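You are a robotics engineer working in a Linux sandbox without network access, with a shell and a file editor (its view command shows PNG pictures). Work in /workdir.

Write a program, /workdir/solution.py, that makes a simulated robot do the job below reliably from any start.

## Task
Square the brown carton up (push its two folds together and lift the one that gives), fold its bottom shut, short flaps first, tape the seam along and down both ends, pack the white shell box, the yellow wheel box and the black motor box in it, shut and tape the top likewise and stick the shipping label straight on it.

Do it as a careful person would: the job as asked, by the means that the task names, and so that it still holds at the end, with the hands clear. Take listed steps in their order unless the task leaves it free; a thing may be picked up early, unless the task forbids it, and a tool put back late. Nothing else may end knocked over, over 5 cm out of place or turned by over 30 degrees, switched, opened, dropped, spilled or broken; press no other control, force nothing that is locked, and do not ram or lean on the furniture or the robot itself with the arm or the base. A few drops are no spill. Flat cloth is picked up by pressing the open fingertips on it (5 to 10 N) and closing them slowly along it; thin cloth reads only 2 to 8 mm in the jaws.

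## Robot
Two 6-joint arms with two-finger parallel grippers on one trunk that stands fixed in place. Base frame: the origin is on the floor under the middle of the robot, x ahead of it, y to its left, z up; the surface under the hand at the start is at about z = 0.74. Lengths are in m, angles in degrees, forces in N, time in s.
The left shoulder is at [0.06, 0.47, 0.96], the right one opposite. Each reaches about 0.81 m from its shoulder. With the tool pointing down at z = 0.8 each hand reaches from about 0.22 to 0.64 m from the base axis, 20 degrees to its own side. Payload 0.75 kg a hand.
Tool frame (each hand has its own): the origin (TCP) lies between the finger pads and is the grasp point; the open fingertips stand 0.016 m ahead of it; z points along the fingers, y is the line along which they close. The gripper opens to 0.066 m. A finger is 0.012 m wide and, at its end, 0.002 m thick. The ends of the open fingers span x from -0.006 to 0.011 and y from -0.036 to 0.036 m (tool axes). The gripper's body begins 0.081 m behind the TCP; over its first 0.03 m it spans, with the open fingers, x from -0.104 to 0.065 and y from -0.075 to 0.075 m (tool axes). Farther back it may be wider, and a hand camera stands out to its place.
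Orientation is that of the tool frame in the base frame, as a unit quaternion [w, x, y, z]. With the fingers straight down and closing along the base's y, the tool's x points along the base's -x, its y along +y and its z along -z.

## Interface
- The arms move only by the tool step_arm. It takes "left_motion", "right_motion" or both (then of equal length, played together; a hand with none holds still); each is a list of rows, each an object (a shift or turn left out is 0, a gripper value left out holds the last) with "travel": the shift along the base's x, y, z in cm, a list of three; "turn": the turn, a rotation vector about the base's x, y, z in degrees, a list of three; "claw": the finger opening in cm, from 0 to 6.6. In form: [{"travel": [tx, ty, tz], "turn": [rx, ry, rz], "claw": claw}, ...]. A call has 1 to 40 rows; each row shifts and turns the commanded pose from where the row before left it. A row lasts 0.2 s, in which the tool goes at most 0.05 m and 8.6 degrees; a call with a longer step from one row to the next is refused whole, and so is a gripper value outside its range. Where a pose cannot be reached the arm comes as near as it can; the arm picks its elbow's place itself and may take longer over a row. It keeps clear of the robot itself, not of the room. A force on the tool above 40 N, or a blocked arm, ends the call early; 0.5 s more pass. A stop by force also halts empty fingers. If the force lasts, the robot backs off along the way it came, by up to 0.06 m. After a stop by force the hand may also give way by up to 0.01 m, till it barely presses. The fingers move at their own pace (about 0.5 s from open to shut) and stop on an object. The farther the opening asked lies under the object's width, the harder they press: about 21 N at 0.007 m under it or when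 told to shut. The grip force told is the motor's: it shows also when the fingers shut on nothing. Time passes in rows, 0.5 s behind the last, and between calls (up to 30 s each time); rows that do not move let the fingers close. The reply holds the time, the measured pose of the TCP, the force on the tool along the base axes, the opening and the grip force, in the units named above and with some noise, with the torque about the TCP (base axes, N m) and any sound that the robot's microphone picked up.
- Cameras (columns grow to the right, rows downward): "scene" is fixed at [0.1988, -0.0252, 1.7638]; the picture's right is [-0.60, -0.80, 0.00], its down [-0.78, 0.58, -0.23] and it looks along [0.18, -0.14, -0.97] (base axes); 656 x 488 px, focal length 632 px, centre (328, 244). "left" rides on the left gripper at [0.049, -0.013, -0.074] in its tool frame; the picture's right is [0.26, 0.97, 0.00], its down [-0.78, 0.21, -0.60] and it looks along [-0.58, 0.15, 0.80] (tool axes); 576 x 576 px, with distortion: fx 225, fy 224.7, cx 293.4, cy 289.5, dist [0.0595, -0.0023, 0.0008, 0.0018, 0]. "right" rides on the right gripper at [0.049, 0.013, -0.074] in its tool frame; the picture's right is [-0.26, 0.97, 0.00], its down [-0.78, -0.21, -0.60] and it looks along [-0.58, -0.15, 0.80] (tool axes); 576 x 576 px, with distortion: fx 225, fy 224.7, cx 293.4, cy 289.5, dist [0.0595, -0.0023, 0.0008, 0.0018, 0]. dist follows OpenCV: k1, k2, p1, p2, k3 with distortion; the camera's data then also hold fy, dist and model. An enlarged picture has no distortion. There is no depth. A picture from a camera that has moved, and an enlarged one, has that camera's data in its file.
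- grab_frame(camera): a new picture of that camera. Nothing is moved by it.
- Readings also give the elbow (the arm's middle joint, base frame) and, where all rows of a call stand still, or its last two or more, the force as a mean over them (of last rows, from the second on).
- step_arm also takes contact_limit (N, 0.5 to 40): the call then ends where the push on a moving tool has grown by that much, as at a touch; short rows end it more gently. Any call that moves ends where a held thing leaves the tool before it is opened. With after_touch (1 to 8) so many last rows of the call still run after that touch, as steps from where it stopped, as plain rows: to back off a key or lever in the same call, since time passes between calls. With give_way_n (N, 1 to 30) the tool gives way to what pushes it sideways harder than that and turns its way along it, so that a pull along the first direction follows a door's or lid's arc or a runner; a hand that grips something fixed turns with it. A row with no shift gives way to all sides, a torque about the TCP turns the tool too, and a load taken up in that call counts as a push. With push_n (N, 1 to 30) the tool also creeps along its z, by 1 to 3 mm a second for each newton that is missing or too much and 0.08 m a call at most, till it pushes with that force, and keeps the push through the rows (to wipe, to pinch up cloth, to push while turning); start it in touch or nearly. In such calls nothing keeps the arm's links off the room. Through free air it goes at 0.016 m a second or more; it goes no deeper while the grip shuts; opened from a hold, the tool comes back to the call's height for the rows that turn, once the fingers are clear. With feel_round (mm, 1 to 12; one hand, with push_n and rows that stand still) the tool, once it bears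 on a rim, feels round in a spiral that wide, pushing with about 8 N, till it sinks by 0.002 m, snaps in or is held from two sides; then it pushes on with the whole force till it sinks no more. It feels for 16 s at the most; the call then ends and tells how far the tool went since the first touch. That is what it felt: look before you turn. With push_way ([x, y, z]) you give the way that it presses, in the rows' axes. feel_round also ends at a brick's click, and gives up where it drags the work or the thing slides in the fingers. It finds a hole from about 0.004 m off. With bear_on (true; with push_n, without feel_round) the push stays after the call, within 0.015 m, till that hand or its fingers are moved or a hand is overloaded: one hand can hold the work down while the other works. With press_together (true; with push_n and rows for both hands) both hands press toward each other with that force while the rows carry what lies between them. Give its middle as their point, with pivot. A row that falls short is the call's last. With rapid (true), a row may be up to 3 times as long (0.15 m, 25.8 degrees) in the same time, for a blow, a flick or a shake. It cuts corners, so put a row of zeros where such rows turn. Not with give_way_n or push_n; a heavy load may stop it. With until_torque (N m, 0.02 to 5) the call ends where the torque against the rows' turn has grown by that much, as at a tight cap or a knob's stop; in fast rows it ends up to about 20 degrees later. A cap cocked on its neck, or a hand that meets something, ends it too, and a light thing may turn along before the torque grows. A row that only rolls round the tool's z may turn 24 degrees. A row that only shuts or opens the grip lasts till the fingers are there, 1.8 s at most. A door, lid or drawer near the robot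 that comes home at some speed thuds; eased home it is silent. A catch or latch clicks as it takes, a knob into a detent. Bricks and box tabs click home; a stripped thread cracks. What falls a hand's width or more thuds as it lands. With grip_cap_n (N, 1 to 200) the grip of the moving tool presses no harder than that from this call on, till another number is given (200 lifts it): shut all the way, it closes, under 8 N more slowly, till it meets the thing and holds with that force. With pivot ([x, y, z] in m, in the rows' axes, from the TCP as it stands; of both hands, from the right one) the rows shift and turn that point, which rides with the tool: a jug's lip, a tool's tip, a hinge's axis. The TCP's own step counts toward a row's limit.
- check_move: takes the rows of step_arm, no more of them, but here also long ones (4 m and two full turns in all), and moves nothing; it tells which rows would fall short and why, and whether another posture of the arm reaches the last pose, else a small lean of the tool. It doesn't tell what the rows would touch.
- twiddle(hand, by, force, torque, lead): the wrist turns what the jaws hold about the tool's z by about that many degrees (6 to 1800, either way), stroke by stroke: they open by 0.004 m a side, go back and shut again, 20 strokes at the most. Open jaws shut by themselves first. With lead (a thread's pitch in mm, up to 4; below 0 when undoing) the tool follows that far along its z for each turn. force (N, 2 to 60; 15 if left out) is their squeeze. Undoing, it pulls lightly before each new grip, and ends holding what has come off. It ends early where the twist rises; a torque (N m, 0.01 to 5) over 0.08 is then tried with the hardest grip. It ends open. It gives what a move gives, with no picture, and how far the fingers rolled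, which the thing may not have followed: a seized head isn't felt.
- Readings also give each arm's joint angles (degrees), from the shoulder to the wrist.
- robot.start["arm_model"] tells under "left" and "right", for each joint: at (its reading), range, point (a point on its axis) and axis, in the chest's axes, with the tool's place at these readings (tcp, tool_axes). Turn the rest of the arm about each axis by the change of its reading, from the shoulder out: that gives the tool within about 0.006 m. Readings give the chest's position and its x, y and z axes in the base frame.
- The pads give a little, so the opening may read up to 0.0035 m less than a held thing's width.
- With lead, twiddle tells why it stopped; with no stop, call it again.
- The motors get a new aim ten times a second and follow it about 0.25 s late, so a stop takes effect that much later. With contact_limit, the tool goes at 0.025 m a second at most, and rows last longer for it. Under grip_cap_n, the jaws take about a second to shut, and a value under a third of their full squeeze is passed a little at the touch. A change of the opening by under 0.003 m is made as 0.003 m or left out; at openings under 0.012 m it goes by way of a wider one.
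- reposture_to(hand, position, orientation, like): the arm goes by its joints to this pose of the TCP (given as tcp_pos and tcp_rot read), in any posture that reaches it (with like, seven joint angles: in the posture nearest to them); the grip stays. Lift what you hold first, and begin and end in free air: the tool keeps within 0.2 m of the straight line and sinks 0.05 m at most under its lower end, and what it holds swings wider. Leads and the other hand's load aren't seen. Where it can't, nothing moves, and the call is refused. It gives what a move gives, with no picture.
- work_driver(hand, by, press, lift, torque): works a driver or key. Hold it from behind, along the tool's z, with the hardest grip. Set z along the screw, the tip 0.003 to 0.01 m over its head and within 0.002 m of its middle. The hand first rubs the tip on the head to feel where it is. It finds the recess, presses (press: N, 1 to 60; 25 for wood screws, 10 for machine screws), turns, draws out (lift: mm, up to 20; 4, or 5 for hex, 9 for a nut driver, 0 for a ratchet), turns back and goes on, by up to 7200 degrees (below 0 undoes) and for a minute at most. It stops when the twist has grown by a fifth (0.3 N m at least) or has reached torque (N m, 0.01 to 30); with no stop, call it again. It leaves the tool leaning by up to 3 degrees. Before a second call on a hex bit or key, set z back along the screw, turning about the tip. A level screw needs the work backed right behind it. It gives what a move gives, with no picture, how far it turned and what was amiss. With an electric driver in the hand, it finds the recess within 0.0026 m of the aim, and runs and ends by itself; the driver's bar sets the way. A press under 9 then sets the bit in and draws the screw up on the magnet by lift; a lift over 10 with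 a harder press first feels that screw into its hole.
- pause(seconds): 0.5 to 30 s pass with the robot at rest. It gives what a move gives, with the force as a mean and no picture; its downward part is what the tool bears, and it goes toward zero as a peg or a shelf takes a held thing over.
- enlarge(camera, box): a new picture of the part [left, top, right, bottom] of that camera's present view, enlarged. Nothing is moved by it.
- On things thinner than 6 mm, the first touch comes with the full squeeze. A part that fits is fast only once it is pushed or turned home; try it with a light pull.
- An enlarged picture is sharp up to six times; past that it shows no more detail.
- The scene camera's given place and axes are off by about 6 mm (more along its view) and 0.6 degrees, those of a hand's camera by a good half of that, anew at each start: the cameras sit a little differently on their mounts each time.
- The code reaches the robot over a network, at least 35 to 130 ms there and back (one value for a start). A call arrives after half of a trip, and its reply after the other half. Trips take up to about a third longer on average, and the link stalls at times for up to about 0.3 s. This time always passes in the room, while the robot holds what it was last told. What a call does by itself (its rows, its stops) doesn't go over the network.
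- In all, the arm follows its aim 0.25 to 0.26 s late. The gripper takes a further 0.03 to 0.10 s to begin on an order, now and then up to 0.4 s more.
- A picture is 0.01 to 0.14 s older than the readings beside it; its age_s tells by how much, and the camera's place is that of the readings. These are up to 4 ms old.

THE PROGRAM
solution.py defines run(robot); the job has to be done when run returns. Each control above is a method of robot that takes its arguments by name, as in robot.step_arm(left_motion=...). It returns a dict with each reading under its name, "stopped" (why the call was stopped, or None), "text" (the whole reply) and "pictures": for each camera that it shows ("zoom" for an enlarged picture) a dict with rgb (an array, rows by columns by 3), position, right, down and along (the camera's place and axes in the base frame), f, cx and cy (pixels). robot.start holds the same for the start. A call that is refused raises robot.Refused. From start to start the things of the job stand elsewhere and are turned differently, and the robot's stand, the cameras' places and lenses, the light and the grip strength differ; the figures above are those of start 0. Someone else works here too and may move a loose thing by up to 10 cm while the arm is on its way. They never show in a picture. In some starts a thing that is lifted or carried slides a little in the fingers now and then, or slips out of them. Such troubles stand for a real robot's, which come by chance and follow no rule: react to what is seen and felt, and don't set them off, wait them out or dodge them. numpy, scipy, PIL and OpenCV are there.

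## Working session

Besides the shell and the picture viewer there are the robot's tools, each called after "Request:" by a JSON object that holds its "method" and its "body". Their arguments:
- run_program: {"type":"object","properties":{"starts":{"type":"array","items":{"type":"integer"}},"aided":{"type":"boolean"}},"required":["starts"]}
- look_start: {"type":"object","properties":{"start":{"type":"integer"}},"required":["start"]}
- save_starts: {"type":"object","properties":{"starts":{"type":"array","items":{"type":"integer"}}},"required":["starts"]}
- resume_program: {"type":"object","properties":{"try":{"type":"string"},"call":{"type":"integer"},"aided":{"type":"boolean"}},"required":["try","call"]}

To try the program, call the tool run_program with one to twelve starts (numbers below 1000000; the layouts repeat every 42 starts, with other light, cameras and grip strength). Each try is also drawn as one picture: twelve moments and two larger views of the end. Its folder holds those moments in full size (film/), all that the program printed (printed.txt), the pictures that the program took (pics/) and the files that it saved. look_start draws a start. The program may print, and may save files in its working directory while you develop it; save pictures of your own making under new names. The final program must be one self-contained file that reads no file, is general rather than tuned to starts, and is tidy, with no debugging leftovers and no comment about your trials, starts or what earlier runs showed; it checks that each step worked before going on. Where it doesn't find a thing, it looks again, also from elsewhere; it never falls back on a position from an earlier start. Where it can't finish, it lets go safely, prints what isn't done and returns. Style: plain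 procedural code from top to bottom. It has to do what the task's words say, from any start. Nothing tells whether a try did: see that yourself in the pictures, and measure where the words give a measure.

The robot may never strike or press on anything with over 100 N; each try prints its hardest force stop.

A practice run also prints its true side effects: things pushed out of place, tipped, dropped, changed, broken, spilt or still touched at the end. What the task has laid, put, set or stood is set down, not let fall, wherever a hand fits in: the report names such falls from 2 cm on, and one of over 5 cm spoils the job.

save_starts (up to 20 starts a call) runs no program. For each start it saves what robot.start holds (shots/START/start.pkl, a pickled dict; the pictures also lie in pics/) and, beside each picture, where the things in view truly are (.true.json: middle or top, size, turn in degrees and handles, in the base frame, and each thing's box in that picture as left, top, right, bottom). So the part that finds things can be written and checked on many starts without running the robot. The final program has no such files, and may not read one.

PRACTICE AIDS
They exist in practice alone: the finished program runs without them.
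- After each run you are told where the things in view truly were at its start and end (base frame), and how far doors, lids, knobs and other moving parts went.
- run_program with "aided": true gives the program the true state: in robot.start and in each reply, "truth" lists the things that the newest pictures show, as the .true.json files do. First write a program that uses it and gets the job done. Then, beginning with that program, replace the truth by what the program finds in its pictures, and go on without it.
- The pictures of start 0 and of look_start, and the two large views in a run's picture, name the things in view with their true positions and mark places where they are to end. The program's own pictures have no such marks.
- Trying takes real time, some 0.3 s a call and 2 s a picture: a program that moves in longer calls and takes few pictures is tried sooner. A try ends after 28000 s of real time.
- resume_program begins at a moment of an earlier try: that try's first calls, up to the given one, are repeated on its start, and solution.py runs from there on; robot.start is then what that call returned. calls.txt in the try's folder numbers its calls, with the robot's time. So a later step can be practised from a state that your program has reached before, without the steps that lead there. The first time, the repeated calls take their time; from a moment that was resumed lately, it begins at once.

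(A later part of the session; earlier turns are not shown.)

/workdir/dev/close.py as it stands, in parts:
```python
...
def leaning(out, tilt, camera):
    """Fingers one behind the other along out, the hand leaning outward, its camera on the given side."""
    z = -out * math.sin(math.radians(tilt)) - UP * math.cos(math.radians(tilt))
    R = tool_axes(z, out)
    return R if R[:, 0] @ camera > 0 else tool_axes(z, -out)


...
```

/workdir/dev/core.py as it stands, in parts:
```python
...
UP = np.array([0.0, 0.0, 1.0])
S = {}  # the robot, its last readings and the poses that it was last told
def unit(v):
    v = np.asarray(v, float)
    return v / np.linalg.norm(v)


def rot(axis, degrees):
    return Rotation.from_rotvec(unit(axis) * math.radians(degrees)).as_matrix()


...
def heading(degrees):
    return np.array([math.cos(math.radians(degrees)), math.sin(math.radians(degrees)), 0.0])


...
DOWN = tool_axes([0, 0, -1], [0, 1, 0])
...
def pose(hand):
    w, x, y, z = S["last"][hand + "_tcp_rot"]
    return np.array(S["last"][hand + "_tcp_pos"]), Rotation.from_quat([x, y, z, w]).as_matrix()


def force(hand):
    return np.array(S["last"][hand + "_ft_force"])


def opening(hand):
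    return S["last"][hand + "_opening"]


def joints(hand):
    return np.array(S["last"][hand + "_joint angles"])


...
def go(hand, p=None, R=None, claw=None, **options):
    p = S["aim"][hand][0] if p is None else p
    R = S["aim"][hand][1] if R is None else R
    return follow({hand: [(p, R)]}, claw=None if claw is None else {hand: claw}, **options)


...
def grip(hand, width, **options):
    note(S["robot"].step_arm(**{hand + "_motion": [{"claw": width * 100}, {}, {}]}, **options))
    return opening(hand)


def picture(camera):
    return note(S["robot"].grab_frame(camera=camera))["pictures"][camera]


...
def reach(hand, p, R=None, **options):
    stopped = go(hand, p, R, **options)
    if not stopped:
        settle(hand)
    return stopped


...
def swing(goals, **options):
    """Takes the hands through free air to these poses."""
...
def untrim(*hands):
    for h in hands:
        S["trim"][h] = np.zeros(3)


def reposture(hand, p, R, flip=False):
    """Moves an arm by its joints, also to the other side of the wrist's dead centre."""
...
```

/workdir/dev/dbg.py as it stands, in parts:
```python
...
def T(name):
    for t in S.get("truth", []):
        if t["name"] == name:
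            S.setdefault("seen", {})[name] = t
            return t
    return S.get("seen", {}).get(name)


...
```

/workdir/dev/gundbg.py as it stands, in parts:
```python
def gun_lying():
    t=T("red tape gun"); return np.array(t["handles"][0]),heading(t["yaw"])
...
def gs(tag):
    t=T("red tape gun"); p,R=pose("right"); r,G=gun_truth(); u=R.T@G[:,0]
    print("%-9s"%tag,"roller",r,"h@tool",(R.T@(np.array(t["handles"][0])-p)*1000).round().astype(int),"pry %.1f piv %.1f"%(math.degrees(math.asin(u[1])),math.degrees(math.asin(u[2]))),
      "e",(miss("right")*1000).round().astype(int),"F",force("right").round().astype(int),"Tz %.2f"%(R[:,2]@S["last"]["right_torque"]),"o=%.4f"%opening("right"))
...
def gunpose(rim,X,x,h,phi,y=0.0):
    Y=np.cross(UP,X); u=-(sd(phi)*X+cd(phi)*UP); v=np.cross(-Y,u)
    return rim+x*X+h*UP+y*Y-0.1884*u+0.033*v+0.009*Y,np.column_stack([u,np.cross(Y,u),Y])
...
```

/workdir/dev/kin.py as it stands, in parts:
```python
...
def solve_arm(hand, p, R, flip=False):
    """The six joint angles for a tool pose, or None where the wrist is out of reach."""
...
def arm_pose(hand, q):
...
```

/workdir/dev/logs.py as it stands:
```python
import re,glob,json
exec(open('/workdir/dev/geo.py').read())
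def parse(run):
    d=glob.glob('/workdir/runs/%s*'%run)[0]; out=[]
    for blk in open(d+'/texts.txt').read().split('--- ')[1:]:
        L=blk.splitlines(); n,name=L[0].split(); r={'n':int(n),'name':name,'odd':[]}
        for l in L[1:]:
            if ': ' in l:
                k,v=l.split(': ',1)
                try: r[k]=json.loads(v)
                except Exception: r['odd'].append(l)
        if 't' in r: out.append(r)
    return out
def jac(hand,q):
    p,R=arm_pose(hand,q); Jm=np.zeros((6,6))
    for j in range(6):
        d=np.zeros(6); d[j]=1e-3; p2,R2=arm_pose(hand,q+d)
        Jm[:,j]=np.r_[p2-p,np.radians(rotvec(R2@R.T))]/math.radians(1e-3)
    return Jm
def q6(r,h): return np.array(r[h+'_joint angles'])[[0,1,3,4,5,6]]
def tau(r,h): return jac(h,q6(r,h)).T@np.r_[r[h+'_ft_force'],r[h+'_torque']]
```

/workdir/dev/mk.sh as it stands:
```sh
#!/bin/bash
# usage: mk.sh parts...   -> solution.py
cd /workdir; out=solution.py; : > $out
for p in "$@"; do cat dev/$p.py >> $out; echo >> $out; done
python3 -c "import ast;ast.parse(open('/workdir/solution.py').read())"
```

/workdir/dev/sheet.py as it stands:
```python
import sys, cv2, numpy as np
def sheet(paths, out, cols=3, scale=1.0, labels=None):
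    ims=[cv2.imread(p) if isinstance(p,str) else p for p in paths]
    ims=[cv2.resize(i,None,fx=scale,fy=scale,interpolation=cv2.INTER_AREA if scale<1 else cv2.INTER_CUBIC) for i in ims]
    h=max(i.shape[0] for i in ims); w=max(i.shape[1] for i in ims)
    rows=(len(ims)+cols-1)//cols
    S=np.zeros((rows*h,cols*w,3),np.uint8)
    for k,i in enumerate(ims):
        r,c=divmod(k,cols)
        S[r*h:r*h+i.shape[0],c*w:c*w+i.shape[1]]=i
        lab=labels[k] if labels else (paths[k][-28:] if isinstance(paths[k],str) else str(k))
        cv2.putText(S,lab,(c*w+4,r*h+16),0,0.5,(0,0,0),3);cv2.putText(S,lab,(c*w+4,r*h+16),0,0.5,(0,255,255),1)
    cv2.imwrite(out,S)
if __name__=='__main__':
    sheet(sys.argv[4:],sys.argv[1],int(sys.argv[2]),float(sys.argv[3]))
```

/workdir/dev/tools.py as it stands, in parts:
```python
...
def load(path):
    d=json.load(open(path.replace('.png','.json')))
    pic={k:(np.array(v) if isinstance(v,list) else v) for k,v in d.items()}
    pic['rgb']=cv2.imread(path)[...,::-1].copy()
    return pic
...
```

```bash
cd /workdir; python3 - <<'EOF'
import json
for t in json.load(open('shots/31/pics/000_scene.true.json'))['things']:
    if not t['name'].startswith('brown carton ') or 'left wall' in t['name']: print(t)
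EOF
grep -n "def body" -A40 runs/044*/solution.py | tail -22 | cut -c1-220; grep -n "def body" -A40 runs/046*/solution.py | cut -c1-220; grep "truth" runs/050*/texts.txt | head -1 | cut -c1-600
```

```text
{'name': 'brown carton', 'centre': [0.342, -0.055, 0.742], 'size': [0.22, 0.101, 0.004], 'yaw': -103.0, 'tilt': 0, 'foot_top_z': [0.74, 0.743]}
{'name': 'white shell box', 'centre': [0.509, 0.133, 0.774], 'size': [0.16, 0.05, 0.068], 'yaw': -6.0, 'tilt': 0, 'foot_top_z': [0.74, 0.808], 'box': [250, 138, 283, 228]}
{'name': 'yellow wheel box', 'centre': [0.314, 0.252, 0.755], 'size': [0.112, 0.032, 0.03], 'yaw': -10.0, 'tilt': 0, 'foot_top_z': [0.74, 0.77], 'box': [210, 264, 232, 324]}
{'name': 'black motor box', 'centre': [0.267, 0.345, 0.758], 'size': [0.058, 0.042, 0.036], 'yaw': -62.0, 'tilt': 0, 'foot_top_z': [0.74, 0.776], 'box': [153, 308, 196, 345]}
{'name': 'shipping label', 'centre': [0.466, 0.273, 0.815], 'size': [0.06, 0.09, 0.0], 'yaw': -83.0, 'tilt': 0, 'foot_top_z': [0.814, 0.816], 'box': [171, 185, 214, 240]}
{'name': 'brown carton left wall', 'centre': [0.35, -0.02, 0.748], 'moves': 'turns', 'axis': [-0.98, 0.22, 0.0], 'pivot': [0.334, -0.094, 0.749], 'now': 2.0, 'shut_open': [90.0, 0.0], 'box': [318, 228, 398, 281]}
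{'name': 'label feeder', 'centre': [0.504, 0.278, 0.777], 'size': [0.12, 0.118, 0.075], 'yaw': -83.0, 'tilt': 0, 'foot_top_z': [0.74, 0.815], 'box': [150, 156, 232, 234]}
{'name': 'red tape gun', 'centre': [0.389, -0.399, 0.769], 'size': [0.307, 0.125, 0.058], 'yaw': 7.0, 'tilt': 0, 'foot_top_z': [0.74, 0.798], 'handles': [[0.298, -0.428, 0.769]], 'box': [506, 117, 592, 272]}
530-    m,X,Y,th=tube(); rim=m+0.917*UP
531-    for h in ("right","left"):
532-        untrim(h); p=straddle(rim,sg[h]*X,sg[h]*Y,0.034,0.05,68,0.066,0.007,tilt=50)
533-        if h=="right":
534-            S["trim"]["left"]=S["trim"]["left"]*[0.2,0.2,1]-0.004*UP
535-            follow({"right":[p],"left":[S["aim"]["left"]]})
536-        follow({h:[p,lifted(p,-0.055*sg[h]*X+0.03*UP),straddle(rim,sg[h]*X,sg[h]*Y,-0.02,0.05,68,0.066,0.1,tilt=25)]},speed=0.1); picture("scene"); st("out")
537-        m,X,Y,th=tube(); rim=m+0.917*UP; brg=bearing(X); R={"left":slant(brg-50,42),"right":slant(brg+130,38)}
538-        swing({h:lifted(pos(h,20,0.025),0.05*UP)}); follow({h:[pos(h,20,0.02),pos(h,20,0.005)]}); st("ready")
539-        for al in (30,45,60,75,90):
540-            lead({h:[pos(h,al)]},speed=0.06,gain=0.6); st("long %d"%al)
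541-        S["trim"][h]=np.array([0,0,-0.015 if h=="right" else -0.04]); follow({h:[pos(h,90)]}); st("press")
542-    untrim("right"); shift("right",0.07*UP-0.04*Y); picture("scene"); st("held"); mark("held")
543-    h,u=np.array([0.389,-0.399,0.769])-0.094*heading(7)-0.018*heading(97),heading(7); g=h+0.048*u; g[2]=0.763
544-    RG=leaning(np.cross(UP,u),0,u); RG=rot(UP,12)@RG
545-    swing({"right":(g+0.2*UP,RG,0.05)}); reach("right",g+0.06*UP); go("right",g,speed=0.08); grip("right",0.0); picture("scene"); gs("grip"); mark("gripped")
546-    shift("right",0.03*UP,speed=0.05); go("right",[0.36,-0.45,1.06],speed=0.12); gs("lift"); mark("lifted")
547-    go("right",[0.42,-0.40,1.08],rot(UP,80)@RG); gs("yaw")
548-    go("right",[0.46,-0.38,1.1],rot(UP,160)@RG); gs("yaw")
549-    m,X,Y,th=tube(); rim=m+0.917*UP
550-    reposture("right",[0.50,-0.32,1.12],slant(25,90),True); picture("scene"); gs("hang"); print(joints("right")); mark("hang")
551-
532:def body():
533-    picture("scene")
534-    q=np.array([10,-5,115,0,16,0.]); swing({"right":arm_pose("right",q)}); gs("pre")
535-    q[4]=-16; reposture("right",*arm_pose("right",q),True); gs("crossed"); print(joints("right"))
536-    m,X,Y,th=tube(); rim=m+0.917*UP
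537-    swing({"right":gunpose(rim,X,0.17,0.03,20,-0.1)}); gl("near")
538-    swing({"right":gunpose(rim,X,0.16,-0.055,50)}); picture("scene"); gl("ready"); mark("ready")
539-    zoom_at("scene",rim+0.14*X,0.3); picture("right"); picture("left")
540-
```

```bash
cd /workdir; cat > dev/x.py <<'EOF'
def body():
    log=[]
    def rec(tag):
        t=T("red tape gun")
        log.append(dict(tag=tag,gun=t,pose=pose("right"),q=joints("right"),told=S["told"]["right"],aim=S["aim"]["right"],F=force("right"),Tq=np.array(S["last"]["right_torque"]),o=opening("right"),rub=S["rub"]["right"].copy()))
    swing({"right":(np.array([0.3,-0.2,1.1]),DOWN),"left":(np.array([0.3,0.42,1.1]),DOWN)})
    picture("scene")
    h,u=gun_lying(); g=h+0.048*u; g[2]=0.763
    RG=rot(UP,12)@leaning(np.cross(UP,u),0,u)
    swing({"right":(g+0.2*UP,RG,0.05)}); reach("right",g+0.06*UP); go("right",g,speed=0.08); rec("down"); grip("right",0.0); rec("grip"); gs("grip")
    for dz in (0.03,0.1,0.2): go("right",g+dz*UP,speed=0.08); rec("lift")
    go("right",[0.36,-0.45,1.06],speed=0.12); rec("carry")
    go("right",[0.42,-0.40,1.08],rot(UP,80)@RG); rec("carry")
    go("right",[0.46,-0.38,1.1],rot(UP,160)@RG); rec("carry")
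    q=np.array([10,-5,115,0,16,0.]); swing({"right":arm_pose("right",q)}); rec("pre")
    q[4]=-16; reposture("right",*arm_pose("right",q),True); rec("crossed"); gs("crossed")
    picture("scene")
    path=[(0.135,-0.045,55),(0.124,0,50),(0.112,0.013,20),(0.08,0.013,0),(0.03,0.013,-10),(-0.03,.013,-10),(-0.11,0.013,-15),(-0.12,0.005,-50),(-0.122,-0.05,-70),(-0.122,-0.05,-35)]
    for z,brg in ((0.917,-37),(0.87,-30)):
        rim=np.array([0.39,-0.13,z]); X=heading(brg)
        swing({"right":gunpose(rim,X,0.135,0.02,30)}); untrim("right")
        for x,hh,phi in path: go("right",*gunpose(rim,X,x,hh,phi)); rec("path")
        for x,hh,phi in path[-4:1:-2]: go("right",*gunpose(rim,X,x,hh+0.03,phi)); rec("back")
    gs("end")
    pickle.dump(log,open("gun.pkl","wb"))
EOF
dev/mk.sh core kin close dbg gundbg x
```

```text
(no output)
```

Request:
{"method": "run_program", "body": {"starts": [31,20,7,12,2], "aided": true}}

```text
start 31: the program ran to its end; ended at 79 s after 53 calls; force stops 0; side effects: parcel gun is still touched; picture: runs/051_start31/film.png
truly, at the start (base frame, m): brown carton middle [0.342, -0.055, 0.742], turned -103.0 degrees; white shell box middle [0.509, 0.133, 0.774], turned -6.0 degrees; brown carton inside top [0.299, -0.045, 0.818], turned -103.0 degrees; yellow wheel box middle [0.314, 0.252, 0.755], turned -10.0 degrees; black motor box middle [0.267, 0.345, 0.758], turned -62.0 degrees; shipping label middle [0.466, 0.273, 0.815], turned -83.0 degrees; brown carton left wall middle [0.35, -0.02, 0.748], turned to 2.0 degrees (shut 90.0, open 0.0); brown carton left top flap middle [0.433, -0.039, 0.748], turned to 0.0 degrees (shut 90.0, open 0.0); brown carton front top flap middle [0.429, -0.074,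 0.742], turned to 0.0 degrees (shut 90.0, open 0.0); brown carton left bottom flap middle [0.267, -0.002, 0.748], turned to 0.0 degrees (shut 90.0, open 0.0); brown carton front bottom flap middle [0.256, -0.035, 0.742], turned to 0.0 degrees (shut 90.0, open 0.0); brown carton back wall middle [0.31, -0.201, 0.751], turned to 178.0 degrees (shut 90.0, open 0.0); brown carton back top flap middle [0.396, -0.22, 0.751], turned to 0.0 degrees (shut 90.0, open 0.0); brown carton back bottom flap middle [0.223, -0.182, 0.751], turned to 0.0 degrees (shut 90.0, open 0.0); label feeder middle [0.504, 0.278, 0.777], turned -83.0 degrees; red tape gun middle [0.389, -0.399, 0.769], turned 7.0 degrees
truly, at the end (base frame, m): brown carton middle [0.336, -0.034, 0.742], turned -106.0 degrees; white shell box middle [0.509, 0.133, 0.774], turned -6.0 degrees; brown carton inside top [0.293, -0.022, 0.818], turned -106.0 degrees; yellow wheel box middle [0.314, 0.252, 0.755], turned -10.0 degrees; black motor box middle [0.267, 0.345, 0.758], turned -62.0 degrees; shipping label middle [0.466, 0.273, 0.815], turned -83.0 degrees; red tape gun middle [0.578, -0.209, 1.026], turned 124.0 degrees; brown carton back top flap middle [0.38, -0.203, 0.751], turned to 0.1 degrees (shut 90.0, open 0.0); red tote middle [0.375, 0.57, 0.754], turned -90.0 degrees; brown carton front top flap middle [0.421, -0.059, 0.742], turned to 0.1 degrees (shut 90.0, open 0.0); brown carton left top flap middle [0.427, -0.024, 0.748], turned to 0.0 degrees (shut 90.0, open 0.0); window handle middle [0.929, -0.194, 1.277], turned to 0.0 degrees (shut 0.0, open 90.0); label feeder middle [0.504, 0.278, 0.777], turned -83.0 degrees; brown carton back wall middle [0.294, -0.179, 0.751], turned to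 178.0 degrees (shut 90.0, open 0.0)
truly, parts that move: brown carton left wall turns from 90 (shut) to 0 (open) degrees: 2 at the start, 2 to 2 on the way, 2 at the end; brown carton left top flap turns from 90 (shut) to 0 (open) degrees: 0 at the start, 0 to 0 on the way, 0 at the end; brown carton front top flap turns from 90 (shut) to 0 (open) degrees: 0 at the start, 0 to 0.1 on the way, 0.1 at the end; brown carton left bottom flap turns from 90 (shut) to 0 (open) degrees: 0 at the start, 0 to 0 on the way, 0 at the end; brown carton front bottom flap turns from 90 (shut) to 0 (open) degrees: 0 at the start, 0 to 0 on the way, 0 at the end; brown carton back wall turns from 90 (shut) to 0 (open) degrees: 178 at the start, 178 to 178 on the way, 178 at the end; brown carton back top flap turns from 90 (shut) to 0 (open) degrees: 0 at the start, 0 to 0.1 on the way, 0.1 at the end; brown carton back bottom flap turns from 90 (shut) to 0 (open) degrees: 0 at the start, 0 to 0 on the way, 0 at the end
grip      roller [ 0.533 -0.378  0.771] h@tool [-45   4  -4] pry -4.6 piv -1.0 e [ 1 -3  2] F [-1  1  7] Tz -0.01 o=0.0218
crossed   roller [ 0.578 -0.335  0.948] h@tool [-35  24  -7] pry -3.9 piv 10.2 e [2 0 0] F [ 0  0 -1] Tz 0.09 o=0.0218
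  !! call 42 stopped in row 2 (right hand): the arm was blocked; the commanded pose is now the measured one
end       roller [ 0.51  -0.15   0.905] h@tool [-26   8   3] pry -2.7 piv 7.3 e [ 3 -1 14] F [-6 -1 -4] Tz 0.01 o=0.0218
## END call 53

start 20: the program ran to its end; ended at 80 s after 51 calls; force stops 0; side effects: parcel gun is still touched; picture: runs/051_start20/film.png
truly, at the start (base frame, m): brown carton middle [0.468, -0.072, 0.742], turned -90.0 degrees; white shell box middle [0.364, 0.331, 0.774], turned 2.0 degrees; brown carton inside top [0.424, -0.072, 0.818], turned -90.0 degrees; yellow wheel box middle [0.452, 0.115, 0.755], turned 3.0 degrees; black motor box middle [0.568, 0.14, 0.758], turned 54.0 degrees; shipping label middle [0.523, 0.258, 0.815], turned -85.0 degrees; brown carton front bottom flap middle [0.38, -0.072, 0.742], turned to 0.0 degrees (shut 90.0, open 0.0); brown carton left bottom flap middle [0.383, -0.037, 0.748], turned to 0.0 degrees (shut 90.0, open 0.0); brown carton back bottom flap middle [0.38, -0.222, 0.751], turned to 0.0 degrees (shut 90.0, open 0.0); brown carton left wall middle [0.468, -0.037, 0.748], turned to 2.0 degrees (shut 90.0, open 0.0); brown carton back wall middle [0.469, -0.222, 0.751], turned to 178.0 degrees (shut 90.0, open 0.0); brown carton left top flap middle [0.553, -0.037, 0.748], turned to 0.0 degrees (shut 90.0, open 0.0); brown carton front top flap middle [0.557, -0.072, 0.742], turned to 0.0 degrees (shut 90.0, open 0.0); brown carton back top flap middle [0.558, -0.222, 0.751], turned to 0.0 degrees (shut 90.0, open 0.0); red tape gun middle [0.439, -0.449, 0.769], turned 7.0 degrees
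truly, at the end (base frame, m): brown carton middle [0.466, -0.071, 0.742], turned -90.0 degrees; white shell box middle [0.364, 0.331, 0.774], turned 2.0 degrees; brown carton inside top [0.421, -0.071, 0.819], turned -90.0 degrees; yellow wheel box middle [0.452, 0.115, 0.755], turned 3.0 degrees; black motor box middle [0.568, 0.14, 0.758], turned 54.0 degrees; shipping label middle [0.523, 0.258, 0.815], turned -85.0 degrees; red tape gun middle [0.592, -0.201, 1.039], turned 80.0 degrees; brown carton back top flap middle [0.555, -0.221, 0.751], turned to 0.6 degrees (shut 90.0, open 0.0); brown carton back wall middle [0.466, -0.221, 0.751], turned to 178.0 degrees (shut 90.0, open 0.0); red tote middle [0.425, 0.52, 0.754], turned -90.0 degrees; brown carton front top flap middle [0.555, -0.071, 0.742], turned to 0.1 degrees (shut 90.0, open 0.0); brown carton left top flap middle [0.551, -0.036, 0.748], turned to 0.0 degrees (shut 90.0, open 0.0); brown carton back bottom flap middle [0.377, -0.221, 0.751], turned to 0.0 degrees (shut 90.0, open 0.0); brown carton left wall middle [0.466, -0.036, 0.748], turned to 2.0 degrees (shut 90.0, open 0.0); brown carton front bottom flap middle [0.377, -0.071, 0.742], turned to 0.1 degrees (shut 90.0, open 0.0); brown carton left bottom flap middle [0.381, -0.036, 0.748], turned to 0.0 degrees (shut 90.0, open 0.0)
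truly, parts that move: brown carton front bottom flap turns from 90 (shut) to 0 (open) degrees: 0 at the start, 0 to 0.1 on the way, 0.1 at the end; brown carton left bottom flap turns from 90 (shut) to 0 (open) degrees: 0 at the start, 0 to 0 on the way, 0 at the end; brown carton back bottom flap turns from 90 (shut) to 0 (open) degrees: 0 at the start, 0 to 0 on the way, 0 at the end; brown carton left wall turns from 90 (shut) to 0 (open) degrees: 2 at the start, 2 to 2 on the way, 2 at the end; brown carton back wall turns from 90 (shut) to 0 (open) degrees: 178 at the start, 178 to 178 on the way, 178 at the end; brown carton left top flap turns from 90 (shut) to 0 (open) degrees: 0 at the start, 0 to 0 on the way, 0 at the end; brown carton front top flap turns from 90 (shut) to 0 (open) degrees: 0 at the start, 0 to 0.1 on the way, 0.1 at the end; brown carton back top flap turns from 90 (shut) to 0 (open) degrees: 0 at the start, 0 to 0.7 on the way, 0.6 at the end
grip      roller [ 0.587 -0.478  0.771] h@tool [-47  -8  -6] pry 10.0 piv -0.6 e [ 0 -3  0] F [0 0 6] Tz 0.03 o=0.0232
crossed   roller [ 0.665 -0.323  0.979] h@tool [-18  -2 -40] pry 2.1 piv 45.0 e [ 0  0 -7] F [ 6  1 -3] Tz 0.06 o=0.0219
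  !! call 40 stopped in row 2 (right hand): the arm was blocked; the commanded pose is now the measured one
  !! call 41 stopped in row 4 (right hand): the arm was blocked; the commanded pose is now the measured one
end       roller [ 0.563 -0.075  0.962] h@tool [-19  -1 -39] pry 2.7 piv 45.7 e [ 4 -2  7] F [-6 -1 -4] Tz 0.01 o=0.0219
## END call 51

start 7: the program crashed; ended at 6 s after 4 calls; force stops 0; side effects: none; picture: runs/051_start7/film.png
truly, at the start (base frame, m): brown carton middle [0.314, -0.123, 0.742], turned -86.0 degrees; white shell box middle [0.343, 0.065, 0.774], turned 6.0 degrees; brown carton inside top [0.269, -0.126, 0.818], turned -86.0 degrees; yellow wheel box middle [0.3, 0.183, 0.755], turned -28.0 degrees; black motor box middle [0.482, 0.03, 0.758], turned -54.0 degrees; shipping label middle [0.46, 0.205, 0.815], turned -102.0 degrees; label feeder middle [0.497, 0.197, 0.777], turned -102.0 degrees; brown carton left wall middle [0.312, -0.088, 0.748], turned to 2.0 degrees (shut 90.0, open 0.0); brown carton left top flap middle [0.396, -0.082, 0.748], turned to 0.0 degrees (shut 90.0, open 0.0); brown carton left bottom flap middle [0.227, -0.094, 0.748], turned to 0.0 degrees (shut 90.0, open 0.0); brown carton front top flap middle [0.402, -0.117, 0.742], turned to 0.0 degrees (shut 90.0, open 0.0); brown carton back wall middle [0.324, -0.273, 0.751], turned to 178.0 degrees (shut 90.0, open 0.0); brown carton front bottom flap middle [0.225, -0.129, 0.742], turned to 0.0 degrees (shut 90.0, open 0.0); brown carton back top flap middle [0.413, -0.267, 0.751], turned to 0.0 degrees (shut 90.0, open 0.0); brown carton back bottom flap middle [0.235, -0.278, 0.751], turned to 0.0 degrees (shut 90.0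, open 0.0); carton leaflet middle [0.648, -0.138, 0.873], turned -85.0 degrees
truly, at the end (base frame, m): brown carton middle [0.314, -0.123, 0.742], turned -86.0 degrees; white shell box middle [0.343, 0.065, 0.774], turned 6.0 degrees; brown carton inside top [0.269, -0.126, 0.818], turned -86.0 degrees; yellow wheel box middle [0.3, 0.183, 0.755], turned -28.0 degrees; black motor box middle [0.482, 0.03, 0.758], turned -54.0 degrees; shipping label middle [0.46, 0.205, 0.815], turned -102.0 degrees; red tote middle [0.375, 0.47, 0.754], turned -90.0 degrees; brown carton back wall middle [0.324, -0.273, 0.751], turned to 178.0 degrees (shut 90.0, open 0.0); brown carton back bottom flap middle [0.235, -0.278, 0.751], turned to 0.0 degrees (shut 90.0, open 0.0); brown carton left wall middle [0.312, -0.088, 0.748], turned to 2.0 degrees (shut 90.0, open 0.0); brown carton back top flap middle [0.413, -0.267, 0.751], turned to 0.0 degrees (shut 90.0, open 0.0); brown carton front bottom flap middle [0.225, -0.129, 0.742], turned to 0.0 degrees (shut 90.0, open 0.0); brown carton left bottom flap middle [0.227, -0.094, 0.748], turned to 0.0 degrees (shut 90.0, open 0.0); brown carton front top flap middle [0.402, -0.117, 0.742], turned to 0.0 degrees (shut 90.0, open 0.0); brown carton left top flap middle [0.396, -0.082, 0.748], turned to 0.0 degrees (shut 90.0, open 0.0); clear wheel tube middle [0.393, 0.662, 0.766], turned -92.0 degrees
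truly, parts that move: brown carton left wall turns from 90 (shut) to 0 (open) degrees: 2 at the start, 2 to 2 on the way, 2 at the end; brown carton left top flap turns from 90 (shut) to 0 (open) degrees: 0 at the start, 0 to 0 on the way, 0 at the end; brown carton left bottom flap turns from 90 (shut) to 0 (open) degrees: 0 at the start, 0 to 0 on the way, 0 at the end; brown carton front top flap turns from 90 (shut) to 0 (open) degrees: 0 at the start, 0 to 0 on the way, 0 at the end; brown carton back wall turns from 90 (shut) to 0 (open) degrees: 178 at the start, 178 to 178 on the way, 178 at the end; brown carton front bottom flap turns from 90 (shut) to 0 (open) degrees: 0 at the start, 0 to 0 on the way, 0 at the end; brown carton back top flap turns from 90 (shut) to 0 (open) degrees: 0 at the start, 0 to 0 on the way, 0 at the end; brown carton back bottom flap turns from 90 (shut) to 0 (open) degrees: 0 at the start, 0 to 0 on the way, 0 at the end
## END call 4
Traceback (most recent call last):
  File "solution.py", line 469, in run
    body()
    ~~~~^^
  File "solution.py", line 548, in body
    h,u=gun_lying(); g=h+0.048*u; g[2]=0.763
        ~~~~~~~~~^^
  File "solution.py", line 509, in gun_lying
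    t=T("red tape gun"); return np.array(t["handles"][0]),heading(t["yaw"])
                                         ~^^^^^^^^^^^
TypeError: 'NoneType' object is not subscriptable

start 12: the program crashed; ended at 6 s after 4 calls; force stops 0; side effects: none; picture: runs/051_start12/film.png
truly, at the start (base frame, m): brown carton middle [0.382, -0.13, 0.742], turned -73.0 degrees; white shell box middle [0.361, 0.043, 0.774], turned 0.0 degrees; brown carton inside top [0.339, -0.143, 0.818], turned -73.0 degrees; yellow wheel box middle [0.399, 0.179, 0.755], turned 62.0 degrees; black motor box middle [0.26, 0.238, 0.758], turned -179.0 degrees; shipping label middle [0.499, 0.14, 0.815], turned -101.0 degrees; brown carton back wall middle [0.425, -0.274, 0.751], turned to 178.0 degrees (shut 90.0, open 0.0); brown carton left wall middle [0.372, -0.097, 0.748], turned to 2.0 degrees (shut 90.0, open 0.0); brown carton front bottom flap middle [0.297, -0.156, 0.742], turned to 0.0 degrees (shut 90.0, open 0.0); brown carton back bottom flap middle [0.34, -0.3, 0.751], turned to 0.0 degrees (shut 90.0, open 0.0); brown carton left bottom flap middle [0.29, -0.121, 0.748], turned to 0.0 degrees (shut 90.0, open 0.0); brown carton front top flap middle [0.467, -0.105, 0.742], turned to 0.0 degrees (shut 90.0, open 0.0); brown carton back top flap middle [0.51, -0.248, 0.751], turned to 0.0 degrees (shut 90.0, open 0.0); brown carton left top flap middle [0.453, -0.072, 0.748], turned to 0.0 degrees (shut 90.0, open 0.0); red tape gun middle [0.439, -0.499, 0.769], turned 7.0 degrees; label feeder middle [0.536, 0.133, 0.777], turned -101.0 degrees
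truly, at the end (base frame, m): brown carton middle [0.382, -0.13, 0.742], turned -73.0 degrees; white shell box middle [0.361, 0.043, 0.774], turned 0.0 degrees; brown carton inside top [0.339, -0.143, 0.818], turned -73.0 degrees; yellow wheel box middle [0.399, 0.179, 0.755], turned 62.0 degrees; black motor box middle [0.26, 0.238, 0.758], turned -179.0 degrees; shipping label middle [0.499, 0.14, 0.815], turned -101.0 degrees; brown carton left bottom flap middle [0.29, -0.121, 0.748], turned to 0.0 degrees (shut 90.0, open 0.0); brown carton front bottom flap middle [0.297, -0.156, 0.742], turned to 0.0 degrees (shut 90.0, open 0.0); red tote middle [0.425, 0.47, 0.754], turned -90.0 degrees; brown carton back bottom flap middle [0.34, -0.3, 0.751], turned to 0.0 degrees (shut 90.0, open 0.0); brown carton left wall middle [0.372, -0.097, 0.748], turned to 2.0 degrees (shut 90.0, open 0.0); brown carton back wall middle [0.425, -0.274, 0.751], turned to 178.0 degrees (shut 90.0, open 0.0); brown carton left top flap middle [0.453, -0.072, 0.748], turned to 0.0 degrees (shut 90.0, open 0.0); brown carton front top flap middle [0.467, -0.105, 0.742], turned to 0.0 degrees (shut 90.0, open 0.0); brown carton back top flap middle [0.51, -0.248, 0.751], turned to 0.0 degrees (shut 90.0, open 0.0); clear wheel tube middle [0.443, 0.662, 0.766], turned -92.0 degrees
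truly, parts that move: brown carton back wall turns from 90 (shut) to 0 (open) degrees: 178 at the start, 178 to 178 on the way, 178 at the end; brown carton left wall turns from 90 (shut) to 0 (open) degrees: 2 at the start, 2 to 2 on the way, 2 at the end; brown carton front bottom flap turns from 90 (shut) to 0 (open) degrees: 0 at the start, 0 to 0 on the way, 0 at the end; brown carton back bottom flap turns from 90 (shut) to 0 (open) degrees: 0 at the start, 0 to 0 on the way, 0 at the end; brown carton left bottom flap turns from 90 (shut) to 0 (open) degrees: 0 at the start, 0 to 0 on the way, 0 at the end; brown carton front top flap turns from 90 (shut) to 0 (open) degrees: 0 at the start, 0 to 0 on the way, 0 at the end; brown carton back top flap turns from 90 (shut) to 0 (open) degrees: 0 at the start, 0 to 0 on the way, 0 at the end; brown carton left top flap turns from 90 (shut) to 0 (open) degrees: 0 at the start, 0 to 0 on the way, 0 at the end
## END call 4
Traceback (most recent call last):
  File "solution.py", line 469, in run
    body()
    ~~~~^^
  File "solution.py", line 548, in body
    h,u=gun_lying(); g=h+0.048*u; g[2]=0.763
        ~~~~~~~~~^^
  File "solution.py", line 509, in gun_lying
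    t=T("red tape gun"); return np.array(t["handles"][0]),heading(t["yaw"])
                                         ~^^^^^^^^^^^
TypeError: 'NoneType' object is not subscriptable

start 2: the program crashed; ended at 6 s after 4 calls; force stops 0; side effects: none; picture: runs/051_start2/film.png
truly, at the start (base frame, m): brown carton middle [0.361, -0.221, 0.742], turned -95.0 degrees; white shell box middle [0.459, -0.053, 0.774], turned -176.0 degrees; brown carton inside top [0.317, -0.217, 0.818], turned -95.0 degrees; yellow wheel box middle [0.319, -0.005, 0.755], turned -122.0 degrees; black motor box middle [0.43, 0.104, 0.758], turned 174.0 degrees; shipping label middle [0.535, 0.117, 0.815], turned -91.0 degrees; brown carton back top flap middle [0.435, -0.379, 0.751], turned to 0.0 degrees (shut 90.0, open 0.0); brown carton back wall middle [0.347, -0.37, 0.751], turned to 178.0 degrees (shut 90.0, open 0.0); brown carton back bottom flap middle [0.259, -0.362, 0.751], turned to 0.0 degrees (shut 90.0, open 0.0); brown carton front top flap middle [0.45, -0.23, 0.742], turned to 0.0 degrees (shut 90.0, open 0.0); brown carton left top flap middle [0.449, -0.194, 0.748], turned to 0.0 degrees (shut 90.0, open 0.0); red tape gun middle [0.439, -0.599, 0.769], turned 7.0 degrees; brown carton left wall middle [0.365, -0.186, 0.748], turned to 2.0 degrees (shut 90.0, open 0.0); brown carton left bottom flap middle [0.28, -0.178, 0.748], turned to 0.0 degrees (shut 90.0, open 0.0); label feeder middle [0.573, 0.116, 0.777], turned -91.0 degrees; brown carton front bottom flap middle [0.273, -0.213, 0.742], turned to 0.0 degrees (shut 90.0, open 0.0)
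truly, at the end (base frame, m): brown carton middle [0.361, -0.221, 0.742], turned -95.0 degrees; white shell box middle [0.459, -0.053, 0.774], turned -176.0 degrees; brown carton inside top [0.317, -0.217, 0.818], turned -95.0 degrees; yellow wheel box middle [0.319, -0.005, 0.755], turned -122.0 degrees; black motor box middle [0.43, 0.104, 0.758], turned 174.0 degrees; shipping label middle [0.535, 0.117, 0.815], turned -91.0 degrees; brown carton left bottom flap middle [0.28, -0.178, 0.748], turned to 0.0 degrees (shut 90.0, open 0.0); brown carton left wall middle [0.365, -0.186, 0.748], turned to 2.0 degrees (shut 90.0, open 0.0); brown carton front bottom flap middle [0.273, -0.213, 0.742], turned to 0.0 degrees (shut 90.0, open 0.0); red tote middle [0.425, 0.37, 0.754], turned -90.0 degrees; brown carton left top flap middle [0.449, -0.194, 0.748], turned to 0.0 degrees (shut 90.0, open 0.0); brown carton back bottom flap middle [0.259, -0.362, 0.751], turned to 0.0 degrees (shut 90.0, open 0.0); brown carton back wall middle [0.347, -0.37, 0.751], turned to 178.0 degrees (shut 90.0, open 0.0); brown carton front top flap middle [0.45, -0.23, 0.742], turned to 0.0 degrees (shut 90.0, open 0.0); clear wheel tube middle [0.443, 0.562, 0.766], turned -92.0 degrees; brown carton back top flap middle [0.435, -0.379, 0.751], turned to 0.0 degrees (shut 90.0, open 0.0)
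truly, parts that move: brown carton back top flap turns from 90 (shut) to 0 (open) degrees: 0 at the start, 0 to 0 on the way, 0 at the end; brown carton back wall turns from 90 (shut) to 0 (open) degrees: 178 at the start, 178 to 178 on the way, 178 at the end; brown carton back bottom flap turns from 90 (shut) to 0 (open) degrees: 0 at the start, 0 to 0 on the way, 0 at the end; brown carton front top flap turns from 90 (shut) to 0 (open) degrees: 0 at the start, 0 to 0 on the way, 0 at the end; brown carton left top flap turns from 90 (shut) to 0 (open) degrees: 0 at the start, 0 to 0 on the way, 0 at the end; brown carton left wall turns from 90 (shut) to 0 (open) degrees: 2 at the start, 2 to 2 on the way, 2 at the end; brown carton left bottom flap turns from 90 (shut) to 0 (open) degrees: 0 at the start, 0 to 0 on the way, 0 at the end; brown carton front bottom flap turns from 90 (shut) to 0 (open) degrees: 0 at the start, 0 to 0 on the way, 0 at the end
## END call 4
Traceback (most recent call last):
  File "solution.py", line 469, in run
    body()
    ~~~~^^
  File "solution.py", line 548, in body
    h,u=gun_lying(); g=h+0.048*u; g[2]=0.763
        ~~~~~~~~~^^
  File "solution.py", line 509, in gun_lying
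    t=T("red tape gun"); return np.array(t["handles"][0]),heading(t["yaw"])
                                         ~^^^^^^^^^^^
TypeError: 'NoneType' object is not subscriptable
```

```bash
cd /workdir; cat > dev/t.py <<'EOF'
exec(open('/workdir/dev/logs.py').read())
import pickle
np.set_printoptions(precision=1, suppress=True, linewidth=200)
for s in (31,20):
  log=pickle.load(open('runs/051_start%d/gun.pkl'%s,'rb'))
  print(s,[r['right_gripper_force'] for r in parse('051_start%d'%s)][10:14])
  for r in log[:21]:
    p,R=r['pose']; t=r['gun']; c=np.array(t['centre']); h=np.array(t['handles'][0]); d=R.T@unit(c-h)
    print("%-7s"%r['tag'],(R.T@(h+0.5*(c-h)-p)*1000).round().astype(int),"base",((h+0.5*(c-h)-p)*1000).round().astype(int),"d: y %.1f z %.1f"%(math.degrees(math.asin(d[1])),math.degrees(math.asin(d[2]))),t['yaw'],t['tilt'],r['q'][[0,1,3,4,5,6]].round().astype(int),"o",r['o'],"T",(R.T@r['Tq']*100).round().astype(int))
EOF
python3 dev/t.py
```

```text
31 [33.3, 33.4, 33.1, 33.2]
down    [  1 -11  -4] base [-3 11  4] d: y 1.8 z -0.7 7.0 0 [ 10  18 134  -3  29 173] o 0.05 T [  2 -14   1]
grip    [ 1 -8 -5] base [-2  8  4] d: y -15.3 z -1.0 24.0 0 [ 10  18 134  -3  29 173] o 0.0218 T [30 -1 -1]
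lift    [ 2 -8 -4] base [-1  8  4] d: y -15.6 z 4.5 24.0 7 [ 10  13 133  -3  35 173] o 0.0218 T [ -9 -11  -1]
lift    [ 4 -6 -4] base [2 7 3] d: y -14.3 z 12.7 23.0 15 [ 10   2 130  -2  50 172] o 0.0216 T [-13 -16   1]
lift    [ 4 -4 -3] base [3 5 3] d: y -13.0 z 12.7 21.0 15 [ 10  -9 119  -2  71 171] o 0.0216 T [-14 -15   2]
carry   [ 4 -5 -4] base [2 6 4] d: y -11.3 z 13.4 20.0 15 [  4 -10 102  -2  89 166] o 0.0216 T [-11 -13   2]
carry   [ 1 -8 -5] base [-8  0  5] d: y -12.0 z 14.0 100.0 16 [11  1 85 -1 93 92] o 0.0216 T [-28 -34   3]
carry   [  4 -11  -5] base [ -4 -11   5] d: y -12.2 z 8.5 -179.0 11 [ 12  10  69   1 100  13] o 0.0216 T [-17 -46   2]
pre     [7 0 0] base [-4  0 -6] d: y -15.9 z 9.4 -159.0 63 [ 10  -5 114   4  17  -4] o 0.0216 T [ -7 -33  11]
crossed [10 12  1] base [ -2  12 -10] d: y -14.5 z 10.3 -25.0 95 [ 10  -5 114   1 -15   0] o 0.0218 T [-6 23  9]
path    [ 25 -10   9] base [ -6  15 -23] d: y -13.3 z 5.7 136.0 93 [  0  39  93 -63 -63  95] o 0.0218 T [ 18   7 -23]
path    [ 24 -10   9] base [ -5  14 -23] d: y -14.1 z 6.0 136.0 93 [  2  32  96 -65 -60  96] o 0.0218 T [-19  -3 -19]
path    [21 -1  7] base [ -1   9 -20] d: y -13.8 z 7.1 125.0 96 [  9  13 107 -64 -51  72] o 0.0218 T [-16   0  -1]
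path    [16  4  5] base [ -1   7 -16] d: y -14.0 z 8.1 30.0 96 [ 21   2 117 -54 -41  46] o 0.0218 T [-16  -8   6]
path    [12  7  3] base [ -2   5 -13] d: y -14.0 z 10.0 -6.0 97 [ 35  -5 124 -34 -33  20] o 0.0218 T [-10 -12  15]
path    [10  7  2] base [ -4   4 -11] d: y -14.5 z 10.7 -4.0 97 [ 47  -8 128 -13 -29   2] o 0.0218 T [ -3 -13  17]
path    [4 9 0] base [-7  5 -6] d: y -14.3 z 12.2 -5.0 99 [ 66  -7 126  27 -31 -37] o 0.0218 T [-17  19  17]
path    [-11   5  -3] base [-11   4   4] d: y -13.1 z 16.1 -18.0 96 [ 86   7 121  47 -48 -84] o 0.0218 T [-23   3  27]
path    [-16   1  -5] base [-15   5   5] d: y -12.9 z 16.4 -20.0 92 [ 92  25 119  46 -62 -94] o 0.0218 T [-22   7  38]
path    [-6 10 -2] base [-10   5  -1] d: y -13.0 z 14.8 -16.0 97 [ 80   8 127  37 -50 -60] o 0.0218 T [12 -1 23]
back    [4 9 0] base [-6  4 -6] d: y -14.1 z 12.5 -6.0 99 [ 67  -8 122  33 -27 -44] o 0.0218 T [ 8 -3 18]
20 [33.1, 32.7, 33.4, 33.0]
down    [  2 -10  -6] base [-2 10  6] d: y 1.6 z -0.6 7.0 0 [  0  23 124  -2  34 162] o 0.05 T [  6 -13  -2]
grip    [ 1 -9 -6] base [-2  9  6] d: y -0.7 z -0.6 9.0 0 [  0  23 124  -2  33 163] o 0.0232 T [ 5 -2  3]
lift    [ 3 -9 -6] base [ 0 10  6] d: y -7.0 z 6.1 15.0 8 [  0  19 124  -2  39 163] o 0.022 T [-21  -5   1]
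lift    [ 9 -9 -6] base [ 6 11  5] d: y -7.5 z 27.2 15.0 29 [  0   9 121  -2  52 162] o 0.0219 T [-15 -16  -4]
lift    [ 9 -9 -6] base [ 6 11  6] d: y -8.0 z 29.3 15.0 31 [  0   0 111  -1  71 161] o 0.0219 T [-19 -19  -1]
carry   [10 -9 -6] base [ 7 12  6] d: y -8.1 z 29.9 15.0 32 [  4 -10 102  -1  89 165] o 0.0219 T [-12 -17   0]
carry   [15 -8 -4] base [-10  14   4] d: y -8.1 z 45.6 94.0 48 [11  1 86 -1 93 92] o 0.0219 T [-24 -32  -2]
carry   [15 -8 -4] base [-15  -8   4] d: y -8.0 z 45.8 175.0 48 [12 10 70  1 99 13] o 0.0219 T [ -7 -38   2]
pre     [14 -8 -5] base [-11 -10  -8] d: y -7.7 z 46.1 29.0 100 [  9  -5 114   6  17  -6] o 0.0219 T [ -1 -15   4]
crossed [14 -9 -5] base [ -5 -10 -14] d: y -8.5 z 46.0 14.0 132 [ 10  -5 115   0 -15   0] o 0.0219 T [ 0 33  6]
path    [14 -7 -5] base [ -9   0 -14] d: y -7.5 z 46.3 91.0 113 [  0  39  93 -64 -63  95] o 0.0219 T [ 33  17 -21]
path    [14 -7 -5] base [ -8  -1 -14] d: y -8.3 z 46.6 91.0 115 [  2  32  96 -66 -59  97] o 0.0219 T [  1  12 -15]
path    [14 -8 -5] base [ -2  -6 -15] d: y -8.1 z 46.6 75.0 131 [  9  14 106 -64 -50  72] o 0.0219 T [-4  8  4]
path    [14 -8 -5] base [  3  -9 -14] d: y -8.0 z 46.3 57.0 136 [ 21   2 118 -53 -41  45] o 0.0219 T [-12  10   6]
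path    [14 -8 -5] base [  5 -11 -12] d: y -8.0 z 46.0 47.0 135 [ 35  -5 125 -34 -33  20] o 0.0219 T [-2 13 11]
path    [13 -9 -5] base [  6 -11 -11] d: y -8.0 z 46.2 47.0 135 [ 47  -7 127 -12 -29   0] o 0.0219 T [-10   0  10]
path    [ 14 -10  -5] base [  7 -12 -11] d: y -8.4 z 45.8 43.0 135 [ 67  -6 126  28 -32 -38] o 0.0219 T [-16  35  12]
path    [ 15 -10  -5] base [ 11 -14  -2] d: y -8.2 z 45.8 19.0 120 [ 87   7 120  49 -48 -85] o 0.0219 T [-35  10  20]
path    [ 15 -10  -5] base [ 11 -14   4] d: y -8.2 z 45.4 12.0 107 [ 93  25 118  46 -62 -94] o 0.0219 T [-31  15  35]
path    [ 14 -10  -4] base [ 10 -14  -6] d: y -8.3 z 46.4 26.0 128 [ 81   9 127  37 -50 -60] o 0.0219 T [ 0 10 23]
back    [ 14 -10  -5] base [  7 -12 -11] d: y -8.4 z 46.0 43.0 135 [ 67  -8 122  33 -26 -44] o 0.0219 T [ 0  8 19]
```

```bash
cd /workdir; cat > dev/t.py <<'EOF'
exec(open('/workdir/dev/logs.py').read())
import pickle
from scipy.optimize import least_squares
np.set_printoptions(precision=1, suppress=True, linewidth=200)
for s in (31,20):
  log=pickle.load(open('runs/051_start%d/gun.pkl'%s,'rb'))
  log=[r for r in log[7:] if r['F'][2]<3]
  Q=[solve_arm('right',*r['pose'],r['q'][5]<0) for r in log]
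  C=np.array([r['gun']['centre'] for r in log]); H=np.array([r['gun']['handles'][0] for r in log])
  def gt(q):  # gravity torque of each joint
      Jm=jac('right',q); p,R=arm_pose('right',q)
      return Jm.T@np.r_[0,0,-4.5,np.cross(R@np.array([.06,0,0]),[0,0,-4.5])], Jm.T@np.r_[0,0,-6,np.cross(-0.12*R[:,2],[0,0,-6])]
  G=np.array([sum(gt(q)) for q in Q])
  for mode in (0,1,2,3):
    def res(x):
        out=[]
        for q,c,h,g in zip(Q,C,H,G):
            p,R=arm_pose('right',q+(mode>0)*x[6:12]+(mode>1)*x[12:18]*g+(mode>2)*x[18:24]*np.tanh(g/0.05))
            out+=[(p+R@x[:3]/1000-c)*1000,(p+R@x[3:6]/1000-h)*1000]
        return np.r_[np.ravel(out),0.3*x[6:]]
    r=least_squares(res,np.zeros(24)); e=res(r.x)[:-18]
    print(s,mode,"rms %.2f"%e.std(),r.x[:6],r.x[6:12],r.x[12:18],r.x[18:])
EOF
python3 dev/t.py
```

```text
31 0 rms 8.39 [ 54.4  -8.8  11.5 -36.3  13.6  -5.6] [0. 0. 0. 0. 0. 0.] [0. 0. 0. 0. 0. 0.] [0. 0. 0. 0. 0. 0.]
31 1 rms 1.23 [ 52.2 -18.8   7.2 -39.1   0.7 -10.8] [ 1.5  0.6 -0.6 -3.2  1.2 -0. ] [0. 0. 0. 0. 0. 0.] [0. 0. 0. 0. 0. 0.]
31 2 rms 1.10 [ 51.5 -19.4   6.6 -39.8  -0.1 -11.8] [ 1.6  1.4 -1.8 -3.1  1.1 -0. ] [ 0.  -0.1  0.3  0.9  0.2 -1.1] [0. 0. 0. 0. 0. 0.]
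31 3 rms 1.02 [ 52.1 -19.4   6.1 -39.2  -0.1 -12.1] [ 1.6  0.7 -0.9 -3.1  1.1 -0. ] [-0.  -0.1  0.3 -0.3  0.  -0.3] [-0.   0.7 -0.9  0.8  0.2 -0.2]
20 0 rms 0.81 [ 45.8 -15.3  29.5 -18.6  -1.9 -39.3] [0. 0. 0. 0. 0. 0.] [0. 0. 0. 0. 0. 0.] [0. 0. 0. 0. 0. 0.]
20 1 rms 0.41 [ 46.5 -15.2  30.2 -18.   -1.8 -38.5] [-0.  -0.2  0.2  0.1 -0.2 -0. ] [0. 0. 0. 0. 0. 0.] [0. 0. 0. 0. 0. 0.]
20 2 rms 0.39 [ 46.7 -15.   30.1 -17.9  -1.5 -38.5] [-0.1 -0.4  0.   0.1 -0.1  0. ] [ 0.   0.1  0.  -0.2 -0.2  0.4] [0. 0. 0. 0. 0. 0.]
20 3 rms 0.38 [ 46.7 -14.9  30.2 -17.9  -1.5 -38.3] [-0.1 -0.2  0.1  0.1 -0.1 -0. ] [-0.   0.1  0.  -0.  -0.2  0.8] [-0.  -0.2  0.1 -0.2  0.1 -0.1]
```

```bash
cd /workdir
python3 dev/sheet.py dev/out/a.png 3 0.85 shots/31/pics/000_left.png shots/31/pics/000_right.png shots/31/pics/000_scene.png shots/7/pics/000_left.png shots/7/pics/000_right.png shots/7/pics/000_scene.png; cat shots/7/pics/000_left.json | head -50 | tr -d '\n '; python3 -c "import cv2; print(cv2.__version__, hasattr(cv2,'SIFT_create'))"
```

```text
{"position":[0.2853,0.1054,1.0631],"right":[-0.2558,0.9667,0.0136],"down":[0.7812,0.1983,0.592],"along":[0.5695,0.1621,-0.8058],"f":225.0,"cx":293.4,"cy":289.5,"fy":224.7,"dist":[0.0595,-0.0023,0.0008,0.0018,0],"model":"radial","age_s":0.049}4.12.0 True
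```

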